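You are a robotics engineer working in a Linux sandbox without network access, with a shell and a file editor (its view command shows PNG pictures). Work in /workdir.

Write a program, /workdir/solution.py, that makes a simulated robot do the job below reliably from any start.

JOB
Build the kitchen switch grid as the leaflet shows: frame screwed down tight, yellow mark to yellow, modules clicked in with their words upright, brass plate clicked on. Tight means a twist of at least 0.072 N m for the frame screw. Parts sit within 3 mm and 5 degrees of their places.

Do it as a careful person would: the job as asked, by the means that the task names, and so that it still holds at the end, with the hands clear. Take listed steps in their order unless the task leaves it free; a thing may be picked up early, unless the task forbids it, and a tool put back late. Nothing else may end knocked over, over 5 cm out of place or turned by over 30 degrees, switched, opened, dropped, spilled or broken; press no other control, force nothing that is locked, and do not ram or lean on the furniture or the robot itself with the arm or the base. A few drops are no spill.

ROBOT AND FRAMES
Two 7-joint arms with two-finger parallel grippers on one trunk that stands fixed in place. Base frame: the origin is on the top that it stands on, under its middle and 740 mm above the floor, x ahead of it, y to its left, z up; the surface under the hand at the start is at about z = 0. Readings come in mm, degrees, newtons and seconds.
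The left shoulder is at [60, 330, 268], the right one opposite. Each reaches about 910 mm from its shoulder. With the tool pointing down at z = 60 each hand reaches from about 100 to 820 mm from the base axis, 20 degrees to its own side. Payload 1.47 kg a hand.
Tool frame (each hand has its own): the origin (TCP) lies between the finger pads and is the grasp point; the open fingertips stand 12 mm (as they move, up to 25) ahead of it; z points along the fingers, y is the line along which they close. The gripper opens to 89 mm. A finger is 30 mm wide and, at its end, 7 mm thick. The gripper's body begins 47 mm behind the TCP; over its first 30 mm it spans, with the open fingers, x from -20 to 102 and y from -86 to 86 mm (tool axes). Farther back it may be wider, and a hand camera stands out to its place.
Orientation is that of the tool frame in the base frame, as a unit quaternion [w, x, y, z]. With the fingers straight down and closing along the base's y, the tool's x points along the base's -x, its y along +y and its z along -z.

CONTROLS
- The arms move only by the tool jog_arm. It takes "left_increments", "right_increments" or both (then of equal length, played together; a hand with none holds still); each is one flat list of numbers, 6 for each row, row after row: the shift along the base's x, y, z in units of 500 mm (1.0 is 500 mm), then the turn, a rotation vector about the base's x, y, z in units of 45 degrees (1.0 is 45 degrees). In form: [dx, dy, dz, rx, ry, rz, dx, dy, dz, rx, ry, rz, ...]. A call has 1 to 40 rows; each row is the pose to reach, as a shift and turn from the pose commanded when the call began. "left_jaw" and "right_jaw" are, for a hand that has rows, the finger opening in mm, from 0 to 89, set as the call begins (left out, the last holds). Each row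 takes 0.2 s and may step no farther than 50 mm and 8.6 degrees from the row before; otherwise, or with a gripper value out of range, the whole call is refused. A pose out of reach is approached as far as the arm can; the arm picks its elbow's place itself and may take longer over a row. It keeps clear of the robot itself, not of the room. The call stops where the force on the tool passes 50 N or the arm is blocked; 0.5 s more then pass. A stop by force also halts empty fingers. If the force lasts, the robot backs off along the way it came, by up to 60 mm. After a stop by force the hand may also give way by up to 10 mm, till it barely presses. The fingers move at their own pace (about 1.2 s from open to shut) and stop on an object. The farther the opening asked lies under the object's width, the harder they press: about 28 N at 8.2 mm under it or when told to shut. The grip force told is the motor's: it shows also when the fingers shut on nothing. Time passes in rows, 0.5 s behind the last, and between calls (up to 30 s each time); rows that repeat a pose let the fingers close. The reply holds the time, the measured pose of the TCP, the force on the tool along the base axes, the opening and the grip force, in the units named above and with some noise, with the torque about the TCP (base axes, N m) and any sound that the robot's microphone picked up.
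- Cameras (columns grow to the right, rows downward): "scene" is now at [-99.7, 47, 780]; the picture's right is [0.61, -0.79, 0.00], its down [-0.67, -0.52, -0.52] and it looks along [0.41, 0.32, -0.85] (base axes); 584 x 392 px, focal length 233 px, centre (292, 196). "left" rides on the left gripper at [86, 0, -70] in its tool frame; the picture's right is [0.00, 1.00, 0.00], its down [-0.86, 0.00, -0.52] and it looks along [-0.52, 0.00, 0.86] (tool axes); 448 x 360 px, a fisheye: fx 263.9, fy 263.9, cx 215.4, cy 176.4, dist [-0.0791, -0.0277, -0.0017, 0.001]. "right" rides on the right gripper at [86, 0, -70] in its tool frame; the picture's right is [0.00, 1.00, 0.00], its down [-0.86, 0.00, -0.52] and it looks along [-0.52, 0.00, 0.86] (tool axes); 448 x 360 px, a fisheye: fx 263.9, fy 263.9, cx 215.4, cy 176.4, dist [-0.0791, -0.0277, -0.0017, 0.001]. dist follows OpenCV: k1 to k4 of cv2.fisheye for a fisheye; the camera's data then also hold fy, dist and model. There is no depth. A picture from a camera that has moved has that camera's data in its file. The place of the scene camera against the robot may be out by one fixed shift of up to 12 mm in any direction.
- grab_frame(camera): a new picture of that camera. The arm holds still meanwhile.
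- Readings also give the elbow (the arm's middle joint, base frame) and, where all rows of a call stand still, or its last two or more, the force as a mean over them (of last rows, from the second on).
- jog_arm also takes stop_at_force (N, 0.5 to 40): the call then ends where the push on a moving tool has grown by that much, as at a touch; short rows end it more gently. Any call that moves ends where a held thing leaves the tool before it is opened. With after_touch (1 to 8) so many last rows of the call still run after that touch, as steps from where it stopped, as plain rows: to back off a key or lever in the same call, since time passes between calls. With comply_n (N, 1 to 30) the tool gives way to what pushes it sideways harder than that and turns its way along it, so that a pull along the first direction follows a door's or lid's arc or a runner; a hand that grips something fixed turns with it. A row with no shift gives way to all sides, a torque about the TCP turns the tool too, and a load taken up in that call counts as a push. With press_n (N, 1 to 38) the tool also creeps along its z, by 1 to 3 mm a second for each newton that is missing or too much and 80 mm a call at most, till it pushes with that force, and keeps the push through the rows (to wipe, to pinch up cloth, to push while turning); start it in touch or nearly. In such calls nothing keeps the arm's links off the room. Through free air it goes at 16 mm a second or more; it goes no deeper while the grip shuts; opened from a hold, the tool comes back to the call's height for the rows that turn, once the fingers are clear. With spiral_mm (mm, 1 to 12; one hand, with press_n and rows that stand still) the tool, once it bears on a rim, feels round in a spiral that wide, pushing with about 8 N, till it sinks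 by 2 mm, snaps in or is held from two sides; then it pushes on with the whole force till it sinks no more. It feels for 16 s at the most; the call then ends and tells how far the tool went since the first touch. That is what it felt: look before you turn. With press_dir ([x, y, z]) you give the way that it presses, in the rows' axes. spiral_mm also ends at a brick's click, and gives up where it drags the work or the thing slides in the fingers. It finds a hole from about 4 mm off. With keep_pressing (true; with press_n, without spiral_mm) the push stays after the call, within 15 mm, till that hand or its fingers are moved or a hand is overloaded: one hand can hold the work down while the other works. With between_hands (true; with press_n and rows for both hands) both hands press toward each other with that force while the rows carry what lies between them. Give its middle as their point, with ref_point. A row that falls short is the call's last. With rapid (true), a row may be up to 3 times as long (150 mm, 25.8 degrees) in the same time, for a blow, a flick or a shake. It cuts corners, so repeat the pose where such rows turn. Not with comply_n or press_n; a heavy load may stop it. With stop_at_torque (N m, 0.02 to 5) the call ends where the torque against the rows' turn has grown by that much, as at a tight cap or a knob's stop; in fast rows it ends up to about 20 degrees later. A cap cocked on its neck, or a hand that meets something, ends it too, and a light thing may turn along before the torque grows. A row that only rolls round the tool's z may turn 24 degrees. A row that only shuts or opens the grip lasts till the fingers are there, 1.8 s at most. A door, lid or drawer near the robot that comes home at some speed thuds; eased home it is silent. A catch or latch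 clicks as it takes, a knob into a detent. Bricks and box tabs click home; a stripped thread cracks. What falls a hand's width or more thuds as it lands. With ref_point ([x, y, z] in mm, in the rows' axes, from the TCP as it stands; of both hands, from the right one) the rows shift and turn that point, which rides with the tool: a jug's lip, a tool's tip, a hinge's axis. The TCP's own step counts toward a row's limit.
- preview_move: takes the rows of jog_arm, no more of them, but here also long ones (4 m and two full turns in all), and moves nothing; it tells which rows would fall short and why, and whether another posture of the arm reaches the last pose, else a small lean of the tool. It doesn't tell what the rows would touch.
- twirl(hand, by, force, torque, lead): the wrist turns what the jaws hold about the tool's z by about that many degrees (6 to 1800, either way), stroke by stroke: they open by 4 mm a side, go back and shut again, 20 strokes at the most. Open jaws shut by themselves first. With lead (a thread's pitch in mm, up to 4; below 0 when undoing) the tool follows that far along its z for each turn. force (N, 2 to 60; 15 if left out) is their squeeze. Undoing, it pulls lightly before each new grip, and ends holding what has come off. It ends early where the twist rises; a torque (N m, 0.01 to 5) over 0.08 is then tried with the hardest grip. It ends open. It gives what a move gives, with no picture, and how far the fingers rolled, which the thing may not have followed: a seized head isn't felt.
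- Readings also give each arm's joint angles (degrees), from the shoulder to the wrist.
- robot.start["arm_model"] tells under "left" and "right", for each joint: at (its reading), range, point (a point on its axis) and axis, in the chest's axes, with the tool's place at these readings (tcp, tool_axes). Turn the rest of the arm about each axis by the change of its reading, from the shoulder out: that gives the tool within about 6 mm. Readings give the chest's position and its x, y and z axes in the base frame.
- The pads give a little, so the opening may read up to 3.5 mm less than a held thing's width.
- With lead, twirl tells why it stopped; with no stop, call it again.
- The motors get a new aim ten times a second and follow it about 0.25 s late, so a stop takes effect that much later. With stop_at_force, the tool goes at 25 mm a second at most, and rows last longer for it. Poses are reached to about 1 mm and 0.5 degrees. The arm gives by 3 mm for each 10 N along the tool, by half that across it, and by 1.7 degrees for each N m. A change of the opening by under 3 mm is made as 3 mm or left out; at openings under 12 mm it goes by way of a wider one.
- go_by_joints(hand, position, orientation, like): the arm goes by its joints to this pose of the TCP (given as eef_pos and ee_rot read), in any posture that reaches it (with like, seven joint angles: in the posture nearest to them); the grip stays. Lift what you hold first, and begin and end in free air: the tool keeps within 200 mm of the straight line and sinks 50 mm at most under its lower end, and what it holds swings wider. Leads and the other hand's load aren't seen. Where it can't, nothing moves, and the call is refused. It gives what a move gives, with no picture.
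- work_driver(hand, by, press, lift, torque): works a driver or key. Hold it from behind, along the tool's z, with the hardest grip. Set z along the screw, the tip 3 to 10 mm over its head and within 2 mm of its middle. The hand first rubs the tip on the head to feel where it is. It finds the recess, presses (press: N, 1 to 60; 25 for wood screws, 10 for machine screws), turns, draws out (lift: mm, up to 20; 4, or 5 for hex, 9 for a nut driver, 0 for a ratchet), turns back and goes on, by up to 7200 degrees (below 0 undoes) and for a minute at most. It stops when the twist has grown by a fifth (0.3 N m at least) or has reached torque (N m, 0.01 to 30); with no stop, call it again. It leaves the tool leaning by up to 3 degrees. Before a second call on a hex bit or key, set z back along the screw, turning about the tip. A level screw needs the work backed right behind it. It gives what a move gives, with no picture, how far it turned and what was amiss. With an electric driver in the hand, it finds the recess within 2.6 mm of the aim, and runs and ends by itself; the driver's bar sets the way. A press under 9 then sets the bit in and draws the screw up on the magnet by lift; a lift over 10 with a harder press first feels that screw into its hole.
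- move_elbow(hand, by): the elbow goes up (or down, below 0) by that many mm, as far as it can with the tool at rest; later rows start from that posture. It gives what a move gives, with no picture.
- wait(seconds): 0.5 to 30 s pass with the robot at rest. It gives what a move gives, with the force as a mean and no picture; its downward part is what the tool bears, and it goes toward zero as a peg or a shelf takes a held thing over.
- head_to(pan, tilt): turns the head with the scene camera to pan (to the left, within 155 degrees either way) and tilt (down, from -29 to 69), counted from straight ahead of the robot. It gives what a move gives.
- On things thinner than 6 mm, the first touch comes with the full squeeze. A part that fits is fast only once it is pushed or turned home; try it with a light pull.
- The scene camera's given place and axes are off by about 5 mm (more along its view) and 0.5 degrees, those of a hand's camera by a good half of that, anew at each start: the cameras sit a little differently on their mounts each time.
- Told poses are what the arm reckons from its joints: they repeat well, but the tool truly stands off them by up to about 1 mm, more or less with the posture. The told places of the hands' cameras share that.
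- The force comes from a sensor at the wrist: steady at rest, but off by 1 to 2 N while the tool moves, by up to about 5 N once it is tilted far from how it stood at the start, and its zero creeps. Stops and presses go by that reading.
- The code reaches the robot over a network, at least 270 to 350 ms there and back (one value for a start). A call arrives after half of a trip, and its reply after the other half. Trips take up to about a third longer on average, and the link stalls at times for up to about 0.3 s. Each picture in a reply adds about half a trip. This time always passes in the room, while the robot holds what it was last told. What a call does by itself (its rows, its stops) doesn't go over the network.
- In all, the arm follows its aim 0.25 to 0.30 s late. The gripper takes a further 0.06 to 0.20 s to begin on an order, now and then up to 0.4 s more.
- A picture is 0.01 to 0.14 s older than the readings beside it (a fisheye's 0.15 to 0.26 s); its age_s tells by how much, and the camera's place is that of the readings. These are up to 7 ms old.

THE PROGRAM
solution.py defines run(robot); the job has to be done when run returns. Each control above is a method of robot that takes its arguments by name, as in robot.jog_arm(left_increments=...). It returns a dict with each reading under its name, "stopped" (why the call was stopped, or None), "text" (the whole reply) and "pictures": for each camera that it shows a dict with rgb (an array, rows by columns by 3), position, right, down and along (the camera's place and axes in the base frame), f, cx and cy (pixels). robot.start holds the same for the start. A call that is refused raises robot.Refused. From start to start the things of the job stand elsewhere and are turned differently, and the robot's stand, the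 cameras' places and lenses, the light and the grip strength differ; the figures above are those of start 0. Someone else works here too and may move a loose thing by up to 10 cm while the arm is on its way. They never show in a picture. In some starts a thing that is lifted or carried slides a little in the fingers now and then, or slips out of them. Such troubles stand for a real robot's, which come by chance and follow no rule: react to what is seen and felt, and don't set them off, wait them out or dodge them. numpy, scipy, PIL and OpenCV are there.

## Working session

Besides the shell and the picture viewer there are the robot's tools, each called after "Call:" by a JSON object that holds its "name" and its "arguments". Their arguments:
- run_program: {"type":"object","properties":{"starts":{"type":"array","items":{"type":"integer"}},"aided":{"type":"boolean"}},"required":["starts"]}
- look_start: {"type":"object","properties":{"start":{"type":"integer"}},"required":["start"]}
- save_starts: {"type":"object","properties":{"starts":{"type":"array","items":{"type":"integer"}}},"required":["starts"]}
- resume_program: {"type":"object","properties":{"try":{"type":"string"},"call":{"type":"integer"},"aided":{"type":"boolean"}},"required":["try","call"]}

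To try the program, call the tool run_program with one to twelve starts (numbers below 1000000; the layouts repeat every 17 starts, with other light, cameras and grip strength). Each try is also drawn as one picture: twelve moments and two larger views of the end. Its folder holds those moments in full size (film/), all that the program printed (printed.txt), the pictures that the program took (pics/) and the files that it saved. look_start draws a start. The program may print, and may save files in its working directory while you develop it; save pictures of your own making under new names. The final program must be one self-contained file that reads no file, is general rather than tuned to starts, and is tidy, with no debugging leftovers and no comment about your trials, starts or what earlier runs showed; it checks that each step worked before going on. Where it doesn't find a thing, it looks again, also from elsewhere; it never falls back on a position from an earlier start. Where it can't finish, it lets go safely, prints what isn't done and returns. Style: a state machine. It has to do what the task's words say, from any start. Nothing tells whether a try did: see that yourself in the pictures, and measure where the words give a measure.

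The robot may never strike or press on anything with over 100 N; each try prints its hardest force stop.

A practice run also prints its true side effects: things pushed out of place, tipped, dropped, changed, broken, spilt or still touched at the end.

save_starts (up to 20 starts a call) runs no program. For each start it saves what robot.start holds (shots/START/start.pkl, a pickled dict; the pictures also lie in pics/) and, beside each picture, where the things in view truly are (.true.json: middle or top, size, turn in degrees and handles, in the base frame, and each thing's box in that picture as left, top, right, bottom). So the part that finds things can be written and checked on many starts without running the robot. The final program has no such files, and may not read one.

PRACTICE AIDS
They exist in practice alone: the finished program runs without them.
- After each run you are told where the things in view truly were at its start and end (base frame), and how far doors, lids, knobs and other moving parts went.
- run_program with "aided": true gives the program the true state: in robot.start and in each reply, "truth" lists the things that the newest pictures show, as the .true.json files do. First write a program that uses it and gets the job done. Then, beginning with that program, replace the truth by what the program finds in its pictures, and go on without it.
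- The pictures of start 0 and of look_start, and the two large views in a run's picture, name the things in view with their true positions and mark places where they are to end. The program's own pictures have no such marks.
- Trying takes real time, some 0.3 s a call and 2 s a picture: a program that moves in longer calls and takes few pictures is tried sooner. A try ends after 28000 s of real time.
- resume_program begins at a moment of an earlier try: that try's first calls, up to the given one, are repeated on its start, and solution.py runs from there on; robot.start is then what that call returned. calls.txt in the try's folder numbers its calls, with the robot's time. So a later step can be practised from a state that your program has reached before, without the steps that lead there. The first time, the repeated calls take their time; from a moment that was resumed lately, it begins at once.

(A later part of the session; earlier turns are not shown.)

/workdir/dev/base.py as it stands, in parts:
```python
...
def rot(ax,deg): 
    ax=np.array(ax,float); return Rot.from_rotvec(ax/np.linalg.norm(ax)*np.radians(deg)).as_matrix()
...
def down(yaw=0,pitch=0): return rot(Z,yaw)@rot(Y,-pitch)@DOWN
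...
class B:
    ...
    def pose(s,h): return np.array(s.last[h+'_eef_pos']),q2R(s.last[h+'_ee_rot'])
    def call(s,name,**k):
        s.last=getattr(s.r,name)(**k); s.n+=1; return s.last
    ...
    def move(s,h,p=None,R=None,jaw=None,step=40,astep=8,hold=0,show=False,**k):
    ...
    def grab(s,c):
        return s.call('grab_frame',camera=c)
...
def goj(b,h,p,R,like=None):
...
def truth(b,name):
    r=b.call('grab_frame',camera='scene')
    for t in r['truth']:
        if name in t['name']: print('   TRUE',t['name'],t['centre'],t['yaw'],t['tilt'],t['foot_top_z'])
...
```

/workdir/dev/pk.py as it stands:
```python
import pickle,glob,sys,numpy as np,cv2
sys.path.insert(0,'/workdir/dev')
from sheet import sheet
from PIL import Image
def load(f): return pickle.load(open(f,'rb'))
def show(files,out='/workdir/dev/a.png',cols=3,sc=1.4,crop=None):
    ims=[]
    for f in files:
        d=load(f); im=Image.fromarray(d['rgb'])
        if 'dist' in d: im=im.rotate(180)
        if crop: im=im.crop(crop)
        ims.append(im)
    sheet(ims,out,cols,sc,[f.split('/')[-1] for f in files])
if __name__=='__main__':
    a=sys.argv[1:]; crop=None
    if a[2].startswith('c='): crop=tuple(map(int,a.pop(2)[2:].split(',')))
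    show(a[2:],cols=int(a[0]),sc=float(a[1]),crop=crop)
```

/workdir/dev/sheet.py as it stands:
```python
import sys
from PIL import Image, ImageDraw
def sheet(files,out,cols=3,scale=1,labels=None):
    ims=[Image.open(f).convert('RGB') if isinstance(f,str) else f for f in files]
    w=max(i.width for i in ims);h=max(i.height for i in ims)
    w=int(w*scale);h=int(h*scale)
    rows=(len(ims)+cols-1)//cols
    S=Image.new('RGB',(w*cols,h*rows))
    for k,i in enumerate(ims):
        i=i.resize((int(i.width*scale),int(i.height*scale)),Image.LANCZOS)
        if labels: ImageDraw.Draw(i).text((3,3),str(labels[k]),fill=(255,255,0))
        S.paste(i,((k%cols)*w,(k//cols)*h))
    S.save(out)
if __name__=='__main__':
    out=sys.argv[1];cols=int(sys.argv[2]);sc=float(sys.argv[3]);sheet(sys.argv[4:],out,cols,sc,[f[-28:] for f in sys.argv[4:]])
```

Call:
{"name": "resume_program", "arguments": {"try": "018_start1", "call": 90, "aided": true}}

```text
start 1: the program ran to its end; ended at 446 s after 117 calls; force stops 1, the hardest at 50 N; side effects: none; picture: runs/019_start1/film.png
truly, at the start (base frame, mm): grid frame middle [241.0, 287.0, 28.0], turned -120.0 degrees; frame screw middle [501.0, 34.0, 3.0], turned -77.0 degrees; frame screw middle [517.0, -137.0, 3.0], turned 74.0 degrees; oven switch middle [350.0, -153.0, 13.0], turned 166.0 degrees; hob switch middle [193.0, -143.0, 13.0], turned 61.0 degrees; fridge switch middle [274.0, -203.0, 13.0], turned 59.0 degrees; neon indicator middle [124.0, -232.0, 13.0], turned -4.0 degrees; fuse module middle [146.0, 70.0, 12.0], turned 107.0 degrees; fuse module middle [163.0, 138.0, 12.0], turned -167.0 degrees; brass cover plate middle [505.0, 286.0, 27.0], turned -80.0 degrees; batten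 rest middle [505.0, 286.0, 11.0], turned -80.0 degrees; screw block middle [415.0, -165.0, 10.0], turned -90.0 degrees; batten rest middle [241.0, 287.0, 11.0], turned -120.0 degrees; leaflet middle [655.0, -104.0, 133.0], turned -91.0 degrees; cross screwdriver middle [266.0, -390.0, 15.0], turned 17.0 degrees
truly, at the end (base frame, mm): grid frame middle [340.0, 50.0, 56.0], turned -90.0 degrees; frame screw middle [501.0, 34.0, 3.0], turned -77.0 degrees; frame screw middle [517.0, -137.0, 3.0], turned 74.0 degrees; oven switch middle [372.0, 81.0, 59.0], turned 90.0 degrees; hob switch middle [372.0, 50.0, 59.0], turned 90.0 degrees; fridge switch middle [372.0, 19.0, 59.0], turned 90.0 degrees; neon indicator middle [124.0, -232.0, 13.0], turned -4.0 degrees; fuse module middle [310.0, 50.0, 58.0], turned 90.0 degrees; fuse module middle [310.0, 19.0, 58.0], turned 90.0 degrees; brass cover plate middle [505.0, 286.0, 27.0], turned -80.0 degrees; cross screwdriver middle [266.0, -390.0, 15.0], turned 17.0 degrees; screw block middle [415.0, -165.0, 10.0], turned -90.0 degrees; batten rest middle [241.0, 287.0, 11.0], turned -120.0 degrees; batten rest middle [505.0, 286.0, 11.0], turned -80.0 degrees; leaflet middle [655.0, -104.0, 133.0], turned -91.0 degrees
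1.9 28.2  
55 press l [371.3, 21.6, 89.1] [ -0.4  -0.5 -13.9] F [-0.8, 0.1, 34.7] T [0.22, 0.17, 0.01] w 31.9 27.9  ['heard: snap']
56  l [371.2, 21.9, 89.1] [-0.1  0.3  0. ] F [-0.1, -0.5, -0.3] T [0.09, -0.02, 0.0] w 43.9 0.0  
57  l [364.1, 28.6, 147.9] [ -7.2   7.  -21.2] F [-0.4, -0.5, -0.6] T [0.09, -0.06, 0.0] w 43.9 0.1  
   TRUE fridge switch [372.0, 20.0, 59.0] 90.0 0 [40.0, 79.0]
81 touch l [309.1, 50.3, 111.4] [ 0.1  0.3 26.4] F [-0.1, -0.5, 0.2] T [0.1, -0.03, 0.01] w 31.9 27.6 stopped in row 9 (left hand): the force on the tool changed by as much 
82 spiral l [307.5, 54.0, 103.2] [-1.6  3.7 -8.2] F [0.2, -1.0, 0.9] T [0.04, -0.04, 0.01] w 31.9 27.1 stopped in row 3 (left hand): it sank and bears again, or is held from ['the left tool went since the first touch: [-2.1, 4.3, -8.1]']
83 ease l [307.6, 53.8, 103.2] [ 0.1 -0.2  0. ] F [-1.6, 1.1, 5.3] T [0.13, 0.04, 0.0] w 31.9 28.1  
84 press l [309.3, 52.0, 89.0] [  1.7  -1.8 -14.2] F [-3.1, 2.5, 36.6] T [0.11, -0.06, 0.01] w 31.9 28.0  ['heard: snap']
85  l [309.2, 52.0, 89.0] [-0.1  0.   0. ] F [-0.4, -0.2, -0.4] T [0.04, -0.06, 0.01] w 43.9 0.0  
86  l [303.0, 58.9, 149.0] [ -6.3   6.9 -20. ] F [0.1, -0.9, 0.0] T [0.14, 0.01, 0.01] w 43.9 0.1  
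   TRUE fuse module [310.0, 49.0, 58.0] 90.0 0 [40.0, 76.0]
   TRUE fuse module [163.0, 138.0, 12.0] -167.0 83 [-3.0, 28.0]
109 touch l [309.1, 18.8, 111.3] [ 0.1 -0.2 26.3] F [-0.1, 0.0, 0.4] T [0.05, -0.01, 0.01] w 31.9 27.6 stopped in row 9 (left hand): the force on the tool changed by as much 
110 spiral l [308.3, 22.3, 96.9] [ -0.8   3.5 -14.4] F [0.1, -1.1, 0.4] T [0.07, -0.03, 0.02] w 31.9 28.1 stopped in row 3 (left hand): it sank and bears again, or is held from ['the left tool went since the first touch: [-1.4, 5.0, -14.7]']
111 ease l [308.3, 22.4, 96.8] [ 0.   0.1 -0.1] F [-1.1, -0.8, 3.9] T [0.12, 0.02, 0.01] w 31.9 28.2  
112 press l [308.5, 22.4, 89.3] [ 0.2  0.  -7.5] F [-0.9, 0.4, 0.8] T [0.06, -0.03, 0.01] w 31.9 27.7 stopped in row 4 (left hand): the force on the tool passed its limit a ['heard: snap', 'stops so far: 1, the hardest at 50 N']
113  l [308.9, 22.0, 89.3] [ 0.4 -0.4  0. ] F [-0.3, -0.4, -0.3] T [0.07, -0.03, 0.0] w 43.9 0.0  ['stops so far: 1, the hardest at 50 N']
114  l [309.2, 22.1, 169.6] [ 0.7 -0.3  0.3] F [-0.1, -0.8, -0.1] T [0.14, -0.01, 0.0] w 43.9 0.0  ['stops so far: 1, the hardest at 50 N']
   TRUE fuse module [310.0, 50.0, 58.0] 90.0 0 [40.0, 76.0]
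   TRUE fuse module [310.0, 19.0, 58.0] 90.0 0 [40.0, 76.0]
```

```bash
cd /workdir/dev && python3 pk.py 5 0.85 ../runs/019_start1/*.pkl; cut -c1-260 ../runs/019_start1/printed.txt | head -24
```

```text
1  l [370.7, 83.1, 234.2] [-0.6 -0.4  1.1] F [0.1, -0.1, -0.1] T [0.01, 0.02, 0.01] w 43.9 0.1  
2  r [338.8, -170.1, 230.2] [-0.7  0.1  0. ] F [-0.3, 0.3, 0.7] T [-0.09, -0.04, -0.02] w 52.0 0.0  
24 touch l [371.2, 49.9, 111.5] [ 0.2 -0.1 26.5] F [-0.3, -0.2, 0.6] T [0.03, -0.03, 0.0] w 31.9 27.7 stopped in row 9 (left hand): the force on the tool changed by as much 
25 spiral l [371.3, 53.7, 96.3] [  0.1   3.8 -15.2] F [-0.1, -0.3, 0.3] T [-0.04, -0.09, 0.01] w 31.9 27.8 stopped in row 3 (left hand): it sank and bears again, or is held from ['the left tool went since the first touch: [-0.9, 4.5, -15.2]']
26 ease l [371.6, 53.3, 96.2] [ 0.3 -0.4 -0.1] F [0.3, -0.4, 3.2] T [0.07, -0.05, 0.0] w 31.9 27.9  
27 press l [371.5, 53.0, 89.2] [-0.1 -0.3 -7. ] F [-3.1, 1.2, 37.6] T [0.02, 0.08, 0.02] w 31.9 27.9  ['heard: snap']
28  l [371.5, 52.6, 89.2] [ 0.  -0.4  0. ] F [-0.1, -0.1, 0.0] T [0.03, -0.01, 0.01] w 43.9 0.0  
29  l [363.2, 60.4, 147.0] [ -8.3   7.4 -22.2] F [0.1, -0.8, 0.6] T [0.11, 0.01, 0.0] w 43.9 0.1  
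   TRUE hob switch [372.0, 50.0, 59.0] 90.0 0 [40.0, 79.0]
52 touch l [371.4, 19.0, 111.3] [ 0.4  0.  26.3] F [0.1, -0.4, 0.3] T [0.1, 0.02, 0.01] w 31.9 27.9 stopped in row 9 (left hand): the force on the tool changed by as much 
53 spiral l [371.6, 22.3, 103.0] [ 0.2  3.3 -8.3] F [-0.5, -0.8, 1.0] T [0.02, 0.01, 0.02] w 31.9 28.8 stopped in row 3 (left hand): it sank and bears again, or is held from ['the left tool went since the first touch: [-0.5, 4.2, -8.3]']
54 ease l [371.7, 22.1, 103.0] [ 0.1 -0.2  0. ] F [-1.8, 0.6, 4.7] T [0.1, 0.05, 0.02] w 31.9 28.2  
55 press l [371.3, 21.6, 89.1] [ -0.4  -0.5 -13.9] F [-0.8, 0.1, 34.7] T [0.22, 0.17, 0.01] w 31.9 27.9  ['heard: snap']
56  l [371.2, 21.9, 89.1] [-0.1  0.3  0. ] F [-0.1, -0.5, -0.3] T [0.09, -0.02, 0.0] w 43.9 0.0  
57  l [364.1, 28.6, 147.9] [ -7.2   7.  -21.2] F [-0.4, -0.5, -0.6] T [0.09, -0.06, 0.0] w 43.9 0.1  
   TRUE fridge switch [372.0, 20.0, 59.0] 90.0 0 [40.0, 79.0]
81 touch l [309.1, 50.3, 111.4] [ 0.1  0.3 26.4] F [-0.1, -0.5, 0.2] T [0.1, -0.03, 0.01] w 31.9 27.6 stopped in row 9 (left hand): the force on the tool changed by as much 
82 spiral l [307.5, 54.0, 103.2] [-1.6  3.7 -8.2] F [0.2, -1.0, 0.9] T [0.04, -0.04, 0.01] w 31.9 27.1 stopped in row 3 (left hand): it sank and bears again, or is held from ['the left tool went since the first touch: [-2.1, 4.3, -8.1]']
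83 ease l [307.6, 53.8, 103.2] [ 0.1 -0.2  0. ] F [-1.6, 1.1, 5.3] T [0.13, 0.04, 0.0] w 31.9 28.1  
84 press l [309.3, 52.0, 89.0] [  1.7  -1.8 -14.2] F [-3.1, 2.5, 36.6] T [0.11, -0.06, 0.01] w 31.9 28.0  ['heard: snap']
85  l [309.2, 52.0, 89.0] [-0.1  0.   0. ] F [-0.4, -0.2, -0.4] T [0.04, -0.06, 0.01] w 43.9 0.0  
86  l [303.0, 58.9, 149.0] [ -6.3   6.9 -20. ] F [0.1, -0.9, 0.0] T [0.14, 0.01, 0.01] w 43.9 0.1  
   TRUE fuse module [310.0, 49.0, 58.0] 90.0 0 [40.0, 76.0]
   TRUE fuse module [163.0, 138.0, 12.0] -167.0 83 [-3.0, 28.0]
```

View /workdir/dev/a.png

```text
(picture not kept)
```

```bash
cd /workdir && sed -n '115,121p;143,149p' runs/019_start1/calls.txt; tail -1 runs/019_start1/calls.txt; cd dev; python3 pk.py 2 2 ../runs/004_start1/*plate.pkl; cat t2.py | head -40
```

```text
115 220.8 s jog_arm
116 222.7 s jog_arm
117 225.8 s jog_arm
118 228.6 s jog_arm
119 230.0 s jog_arm
120 230.3 s grab_frame
121 234.0 s go_by_joints
143 292.5 s jog_arm
144 294.4 s jog_arm
145 297.5 s jog_arm
146 300.8 s jog_arm
147 302.1 s jog_arm
148 302.5 s grab_frame
149 303.7 s go_by_joints
206 445.7 s grab_frame
from vis import *
V=[View(load(f)) for f in sorted(glob.glob('../runs/004_start1/*box.pkl'))]
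def box(m,v):
    a=m['a'];i=m['i']
    S=rect(-a,a,-a,a,m['z'])+rect(-i,i,-i,i,m['z'])+rect(m['bx0'],m['bx1'],m['by0'],m['by1'],m['bz'])
    P,T=segs(S,[14]*12);L=[(P,T)]
    for s in(-1,1):
        L.append(circ(s*m['hx'],0,m['lz'],m['hr'],8))
        L.append(segs(rect(s*m['lx'],s*i,-m['ly'],m['ly'],m['lz']),[3]*4))
    return place(np.vstack([l[0] for l in L]),np.vstack([l[1] for l in L]),m['x'],m['y'],m['yaw'])
x0=dict(x=337,y=47,yaw=-90,a=69,i=67,z=57,bx0=-115,bx1=115,by0=-100,by1=100,bz=18,hx=56,hr=2.2,lz=53,lx=48,ly=8)
x,cal=bundle(V,box,x0,['x','y','yaw','z','bz'],(12,8,6))
x,cal=bundle(V,box,x,list(x0),(6,4,2,1.5,1.5,1.2),cal0=cal)
np.save('calR.npy',cal)
ims=[draw(v,box(x,v)[0],2,10) for v in V[1:4]]
x,cal=bundle(V,box,x,list(x0),(1.5,1.2),cal0=cal,calfree=9)
def frame(m,v):
    a=m['a'];S=rect(-a,a,-a,a,m['z']);n=[14]*4
    for i in(-1,0,1):
        for j in(-1,1):
            S+=rect(i*m['px']-m['w'],i*m['px']+m['w'],j*m['py']-m['h']+m['oy'],j*m['py']+m['h']+m['oy'],m['z']);n+=[4]*4
    L=[segs(S,n)]
    if 'hx' in m:
        for s in(-1,1):L.append(circ(s*m['hx'],0,m['z'],m['hr'],8))
    return place(np.vstack([l[0] for l in L]),np.vstack([l[1] for l in L]),m['x'],m['y'],m['yaw'])
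V=[View(load(f)) for f in sorted(glob.glob('../runs/004_start1/*frame.pkl'))]
x0=dict(x=241,y=287,yaw=-120,a=73,z=34,px=31,py=31,w=11,h=18.2,oy=0,hx=56,hr=3)
x,cal=bundle(V,frame,x0,['x','y','yaw'],(10,7,5))
x,cal=bundle(V,frame,x,[k for k in x0 if k!='a'],(3,2,1.5),cal0=cal)
ims+=[draw(V[0],frame(x,0)[0],2,10)]
V=[View(load(f)) for f in sorted(glob.glob('../runs/004_start1/*plate.pkl'))]
x0=dict(x=505,y=286,yaw=-80,a=73,z=31,px=31,py=31,w=12,h=16.5,oy=0)
x,cal=bundle(V,frame,x0,['x','y','yaw'],(8,5,3),cal0=cal)
x,cal=bundle(V,frame,x,[k for k in x0],(3,2,1.5),cal0=cal)
np.save('calL.npy',cal)
ims+=[draw(v,frame(x,0)[0],2,10) for v in V[:2]]
sheet(ims,'a.png',3)
```

View /workdir/dev/a.png

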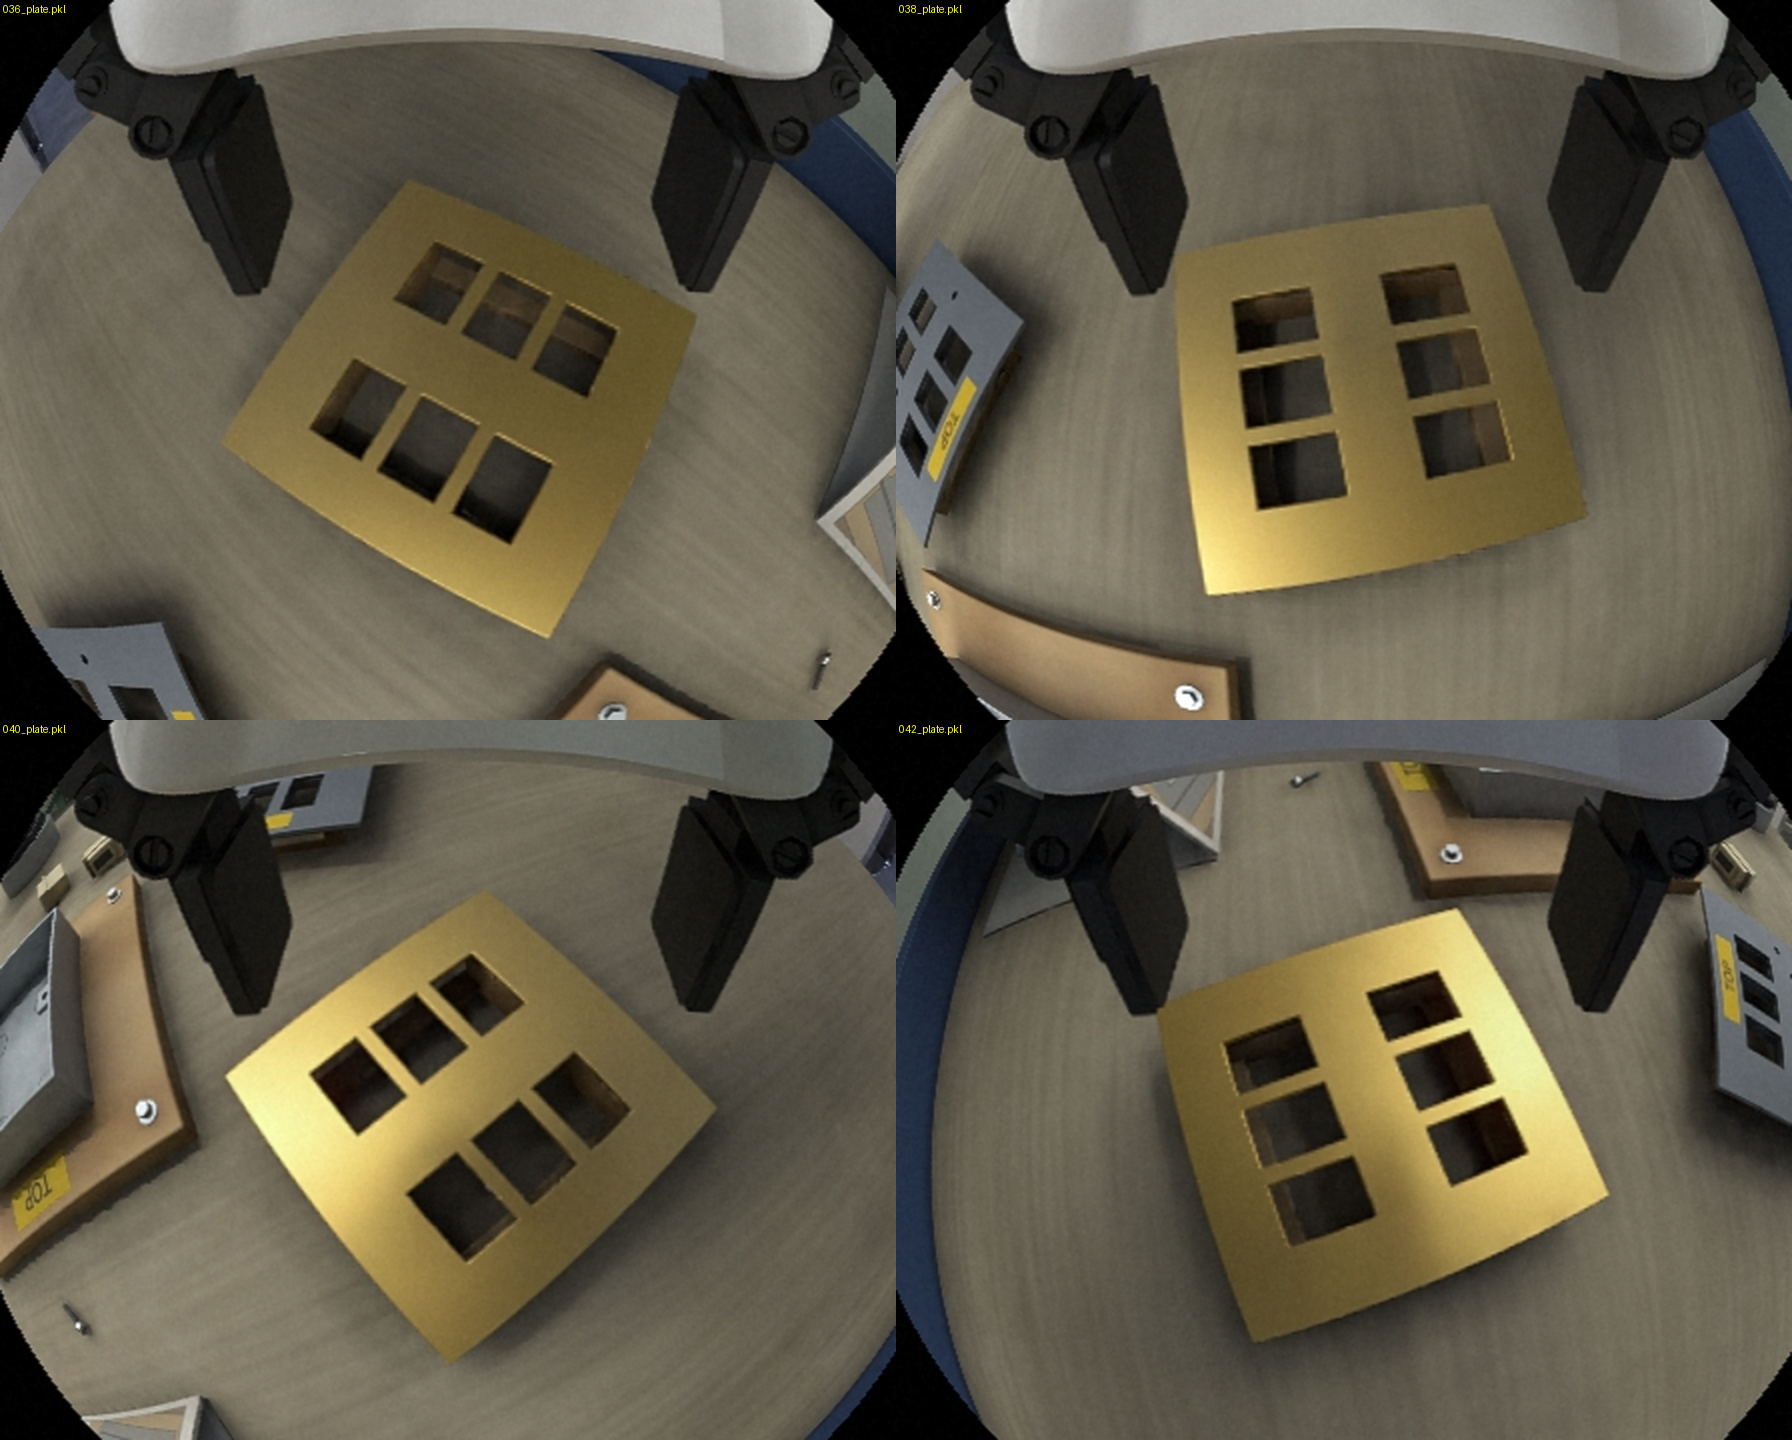

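```bash
cd /workdir && cat > dev/e13.py <<'E'
def run(robot):
    b=B(robot);h='left'
    F=rot(Z,-80);c=np.array([505,286,31.])
    g=c-F[:,1]*31
    goj(b,h,g+[0,0,120],down(190-180))
    b.move(h,jaw=48,hold=4)
    b.move(h,g+[0,0,35],hold=2);b.grab(h,'pre')
    b.move(h,g+[0,0,22.5-6],step=2,stop_at_force=4,tag='in')
    b.move(h,jaw=0,hold=5,tag='grip');b.grab(h,'held')
    b.move(h,d=[0,0,110],step=20,hold=3);b.grab(h,'held');truth(b,'brass')
    g=np.array([340.5-31,50,0.])
    b.move(h,g+[0,0,170],down(0),step=20,hold=2);b.grab(h,'held');truth(b,'brass')
    goj(b,'right',[340,-130,110],rot(X,45)@down(90));b.move('right',jaw=89,hold=4);b.grab('right','side')
    b.move(h,g+[0,0,115],hold=2);b.grab(h,'held');b.grab('right','side')
    b.move(h,g+[0,0,85],step=1,stop_at_force=3,tag='seat');b.grab('right','side');b.grab(h,'held');truth(b,'brass')
    b.move(h,jaw=44,hold=4);b.grab('right','side')
    b.move(h,d=[0,0,60]);b.grab(h,'placed');truth(b,'brass')
E
cat dev/base.py dev/e13.py > solution.py
```

```text
(no output)
```

Call:
{"name": "resume_program", "arguments": {"try": "019_start1", "call": 206, "aided": true}}

```text
start 1: the program ran to its end; ended at 494 s after 28 calls; force stops 0; side effects: none; picture: runs/020_start1/film.png
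truly, at the start (base frame, mm): grid frame middle [241.0, 287.0, 28.0], turned -120.0 degrees; frame screw middle [501.0, 34.0, 3.0], turned -77.0 degrees; frame screw middle [517.0, -137.0, 3.0], turned 74.0 degrees; oven switch middle [350.0, -153.0, 13.0], turned 166.0 degrees; hob switch middle [193.0, -143.0, 13.0], turned 61.0 degrees; fridge switch middle [274.0, -203.0, 13.0], turned 59.0 degrees; neon indicator middle [124.0, -232.0, 13.0], turned -4.0 degrees; fuse module middle [146.0, 70.0, 12.0], turned 107.0 degrees; fuse module middle [163.0, 138.0, 12.0], turned -167.0 degrees; brass cover plate middle [505.0, 286.0, 27.0], turned -80.0 degrees; batten rest middle [505.0, 286.0, 11.0], turned -80.0 degrees; screw block middle [415.0, -165.0, 10.0], turned -90.0 degrees; batten rest middle [241.0, 287.0, 11.0], turned -120.0 degrees; leaflet middle [655.0, -104.0, 133.0], turned -91.0 degrees; cross screwdriver middle [266.0, -390.0, 15.0], turned 17.0 degrees
truly, at the end (base frame, mm): grid frame middle [341.0, 49.0, 56.0], turned -90.0 degrees; frame screw middle [501.0, 34.0, 3.0], turned -77.0 degrees; frame screw middle [517.0, -137.0, 3.0], turned 74.0 degrees; oven switch middle [372.0, 80.0, 59.0], turned 90.0 degrees; hob switch middle [372.0, 49.0, 59.0], turned 90.0 degrees; fridge switch middle [372.0, 18.0, 59.0], turned 90.0 degrees; neon indicator middle [124.0, -232.0, 13.0], turned -4.0 degrees; fuse module middle [310.0, 49.0, 58.0], turned 90.0 degrees; fuse module middle [310.0, 18.0, 58.0], turned 90.0 degrees; brass cover plate middle [340.0, 49.0, 68.0], turned -90.0 degrees; screw block middle [415.0, -165.0, 10.0], turned -90.0 degrees; batten rest middle [241.0, 287.0, 11.0], turned -120.0 degrees; cross screwdriver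 middle [266.0, -390.0, 15.0], turned 17.0 degrees; leaflet middle [655.0, -104.0, 133.0], turned -91.0 degrees; batten rest middle [505.0, 286.0, 11.0], turned -80.0 degrees
1 goj left [474.5 280.6 151. ] [474.3, 280.5, 151.1] like [   7.   -4.    0.  135.   -0.   49. -163.] got [  17.   -4.  -10.  135.   -1.   49. -163.] None 451.7
2  l [474.5, 280.6, 151.1] [0.2 0.1 0. ] F [-0.3, -0.3, -0.4] T [0.06, -0.04, 0.01] w 48.0 0.1  
3  l [474.5, 280.6, 65.8] [ 0.  -0.  -0.2] F [-0.1, -0.3, -0.2] T [0.05, 0.0, 0.0] w 48.0 0.1  
5 in l [474.7, 280.5, 47.4] [ 0.2 -0.1 -0.1] F [-0.2, -0.3, -0.1] T [0.06, -0.02, 0.01] w 48.0 0.0  
6 grip l [474.8, 280.5, 47.7] [ 0.3 -0.1  0.2] F [-0.6, 0.1, 0.7] T [-0.01, 0.07, 0.0] w 37.9 27.4  
8  l [474.9, 280.6, 157.3] [ 0.4 -0.  -0.2] F [-0.5, -0.2, -1.4] T [0.04, -0.03, 0.0] w 37.9 26.9  
   TRUE brass cover plate [505.0, 286.0, 136.0] -80.0 0 [132.0, 141.0]
11  l [309.2, 50.3, 169.7] [-0.3  0.3 -0.3] F [-0.2, -0.3, -1.3] T [0.06, 0.02, 0.01] w 37.9 27.5  
   TRUE brass cover plate [340.0, 50.0, 149.0] -90.0 0 [144.0, 154.0]
14 goj right [ 340 -130  110] [339.7, -130.1, 109.8] like [ 19. -14.  -3. 161.  71.  45.  48.] got [ 16. -14.  -1. 161.  71.  46.  47.] None 476.3
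15  r [340.0, -130.0, 110.1] [0.3 0.1 0.3] F [-0.8, 0.4, 1.4] T [-0.2, -0.11, -0.08] w 88.8 0.1  
17  l [309.8, 50.5, 114.7] [ 0.3  0.5 -0.3] F [-0.2, -0.3, -1.3] T [0.06, 0.01, 0.01] w 37.9 26.6  
20 seat l [309.6, 49.5, 98.4] [ 0.1 -0.5 13.4] F [-0.2, -0.4, 0.5] T [0.01, 0.02, 0.01] w 37.9 27.2 stopped in row 20 (left hand): the force on the tool changed by as muc 
   TRUE brass cover plate [340.0, 49.0, 78.0] -90.0 0 [73.0, 82.0]
24  l [309.6, 49.5, 98.7] [0.  0.  0.3] F [-0.4, 0.1, 0.4] T [0.06, -0.07, 0.01] w 43.9 0.0  
26  l [309.5, 50.4, 158.8] [-0.1  0.9  0.4] F [-0.3, -0.2, -0.5] T [0.03, -0.04, 0.01] w 43.9 0.0  
   TRUE brass cover plate [340.0, 49.0, 68.0] -90.0 0 [63.0, 72.0]
```

```bash
cd /workdir/dev && python3 pk.py 4 1.05 ../runs/020_start1/*.pkl
```

```text
(no output)
```

View /workdir/dev/a.png

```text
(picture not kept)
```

```bash
cd /workdir && tail -1 runs/020_start1/calls.txt && cat > dev/e14.py <<'E'
def pv(b,h,p,R):
    p0,R0=b.pose(h);rv=np.degrees(Rot.from_matrix(R@R0.T).as_rotvec())
    r=b.r.preview_move(**{h+'_increments':[float(v) for v in list((np.array(p)-p0)/500)+list(rv/45)]})
    print('PV',p,{k:v for k,v in r.items() if k in('stopped','text')},list(r))
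def run(robot):
    b=B(robot);h='left'
    b.move(h,[340.5,50,110],jaw=0,hold=6)
    b.move(h,d=[0,0,-25],step=2,stop_at_force=3,tag='touch')
    b.move(h,hold=6,press_n=20,tag='p20');truth(b,'brass')
    b.move(h,hold=8,press_n=36,tag='p36');truth(b,'brass')
    b.move(h,d=[0,0,15],step=5,tag='up')
    b.move(h,d=[0,0,80],tag='up');b.grab(h,'done');b.grab('right','side')
    b.move(h,jaw=89,hold=5)
    goj(b,h,[330,300,250],down(0))
    h='right'
    b.move(h,d=[0,0,120])
    goj(b,h,[230,-100,150],down(20,-25)@rot(Z,180));
    for k,(p,yaw) in enumerate((([200,-20,110],170),([70,-130,150],-55))):
        R=down(yaw);R=down(yaw)@rot(Y,-20)
        if goj(b,h,p,R): b.grab(h,'post')
    pv(b,h,[65,-45,24],down(90))
    pv(b,h,[65,-45,24],down(-35))
    pv(b,h,[65,-45,24],down(145))
    pv(b,h,[20,-60,24],down(90))
    goj(b,h,[350,-450,250],down(0))
    h='left'
    goj(b,h,[200,-150,150],down(176))
    pv(b,h,[139,-233,26],down(176))
    pv(b,h,[139,-233,26],down(-4))
    b.move(h,[139,-233,150]);b.grab(h,'neon')
    b.move(h,[139,-233,60]);b.grab(h,'neon')
    b.call('head_to',pan=0,tilt=69);b.grab('scene','sc')
E
cat dev/base.py dev/e14.py > solution.py
```

```text
234 493.7 s grab_frame
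```

Call:
{"name": "resume_program", "arguments": {"try": "020_start1", "call": 234, "aided": true}}

```text
start 1: the program ran to its end; ended at 541 s after 32 calls; force stops 0; side effects: none; picture: runs/021_start1/film.png
truly, at the start (base frame, mm): grid frame middle [241.0, 287.0, 28.0], turned -120.0 degrees; frame screw middle [501.0, 34.0, 3.0], turned -77.0 degrees; frame screw middle [517.0, -137.0, 3.0], turned 74.0 degrees; oven switch middle [350.0, -153.0, 13.0], turned 166.0 degrees; hob switch middle [193.0, -143.0, 13.0], turned 61.0 degrees; fridge switch middle [274.0, -203.0, 13.0], turned 59.0 degrees; neon indicator middle [124.0, -232.0, 13.0], turned -4.0 degrees; fuse module middle [146.0, 70.0, 12.0], turned 107.0 degrees; fuse module middle [163.0, 138.0, 12.0], turned -167.0 degrees; brass cover plate middle [505.0, 286.0, 27.0], turned -80.0 degrees; batten rest middle [505.0, 286.0, 11.0], turned -80.0 degrees; screw block middle [415.0, -165.0, 10.0], turned -90.0 degrees; batten rest middle [241.0, 287.0, 11.0], turned -120.0 degrees; leaflet middle [655.0, -104.0, 133.0], turned -91.0 degrees; cross screwdriver middle [266.0, -390.0, 15.0], turned 17.0 degrees
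truly, at the end (base frame, mm): grid frame middle [341.0, 49.0, 56.0], turned -90.0 degrees; frame screw middle [501.0, 34.0, 3.0], turned -77.0 degrees; frame screw middle [517.0, -137.0, 3.0], turned 74.0 degrees; oven switch middle [372.0, 80.0, 59.0], turned 90.0 degrees; hob switch middle [372.0, 49.0, 59.0], turned 90.0 degrees; fridge switch middle [372.0, 18.0, 59.0], turned 90.0 degrees; neon indicator middle [124.0, -232.0, 13.0], turned -4.0 degrees; fuse module middle [310.0, 49.0, 58.0], turned 90.0 degrees; fuse module middle [310.0, 18.0, 58.0], turned 90.0 degrees; brass cover plate middle [341.0, 49.0, 68.0], turned -90.0 degrees; cross screwdriver middle [266.0, -390.0, 15.0], turned 17.0 degrees; screw block middle [415.0, -165.0, 10.0], turned -90.0 degrees
 66.0 mm and 63.0 degrees; no clear posture reaches the last pose from here)"} ['stopped', 'text', 'right hand would fall short', 'truth', 'pictures']
PV [65, -45, 24] {'stopped': None, 'text': "right hand would fall short: row 1 (row 1: the arm would meet the robot's body; short by 130.0 mm and 24.0 degrees; no clear posture reaches the last pose from here; it does with the tool turned by [-5.0, 30.0, 0.0] degrees about the base axes)"} ['stopped', 'text', 'right hand would fall short', 'truth', 'pictures']
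PV [65, -45, 24] {'stopped': None, 'text': "right hand would fall short: row 1 (row 1: the arm would meet the robot's body; short by 52.0 mm and 55.0 degrees; another posture of the arm reaches the last pose)"} ['stopped', 'text', 'right hand would fall short', 'truth', 'pictures']
PV [20, -60, 24] {'stopped': None, 'text': "right hand would fall short: row 1 (row 1: the arm would meet the robot's body; short by 80.0 mm and 76.0 degrees; no clear posture reaches the last pose from here; it does with the tool turned by [21.0, -21.0, 0.0] degrees about the base axes)"} ['stopped', 'text', 'right hand would fall short', 'truth', 'pictures']
19 goj right [ 350 -450  250] [350.6, -450.3, 250.3] like [-22. -32.   0. 142.   0.  69. 158.] got [-22. -32.  -0. 142.   0.  70. 158.] None 528.9
20 goj left [ 200 -150  150] [199.3, -150.5, 149.9] like [ 74.  11.  -0. 117.  -0.  52.  70.] got [ 71.  11.   3. 117.  -1.  52.  70.] None 534.7
PV [139, -233, 26] {'stopped': None, 'text': 'left hand would fall short: row 1 (row 1: the arm would meet the other arm; short by 70.0 mm and 0.0 degrees; no clear posture reaches the last pose from here)'} ['stopped', 'text', 'left hand would fall short', 'truth', 'pictures']
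PV [139, -233, 26] {'stopped': None, 'text': 'left hand would fall short: row 1 (row 1: the arm would meet the other arm; short by 72.0 mm and 81.0 degrees; no clear posture reaches the last pose from here)'} ['stopped', 'text', 'left hand would fall short', 'truth', 'pictures']
21  l [170.7, -189.1, 149.4] [31.7 43.9 -0.6] F [-0.2, -0.2, -0.3] T [0.06, -0.02, 0.0] w 88.8 0.0  ['left hand out of reach, approached as far as the arm can: row 2 (row 2: the arm would meet the other arm; short by 20.0 mm and 0.0 degrees)']
23  l [171.2, -189.9, 148.5] [32.2 43.1 88.5] F [-0.3, -0.3, 0.1] T [0.06, -0.03, 0.01] w 88.8 0.0  ['left hand out of reach, approached as far as the arm can: row 1 (row 1: the arm would meet the other arm; short by 33.0 mm and 0.0 degrees)']
```

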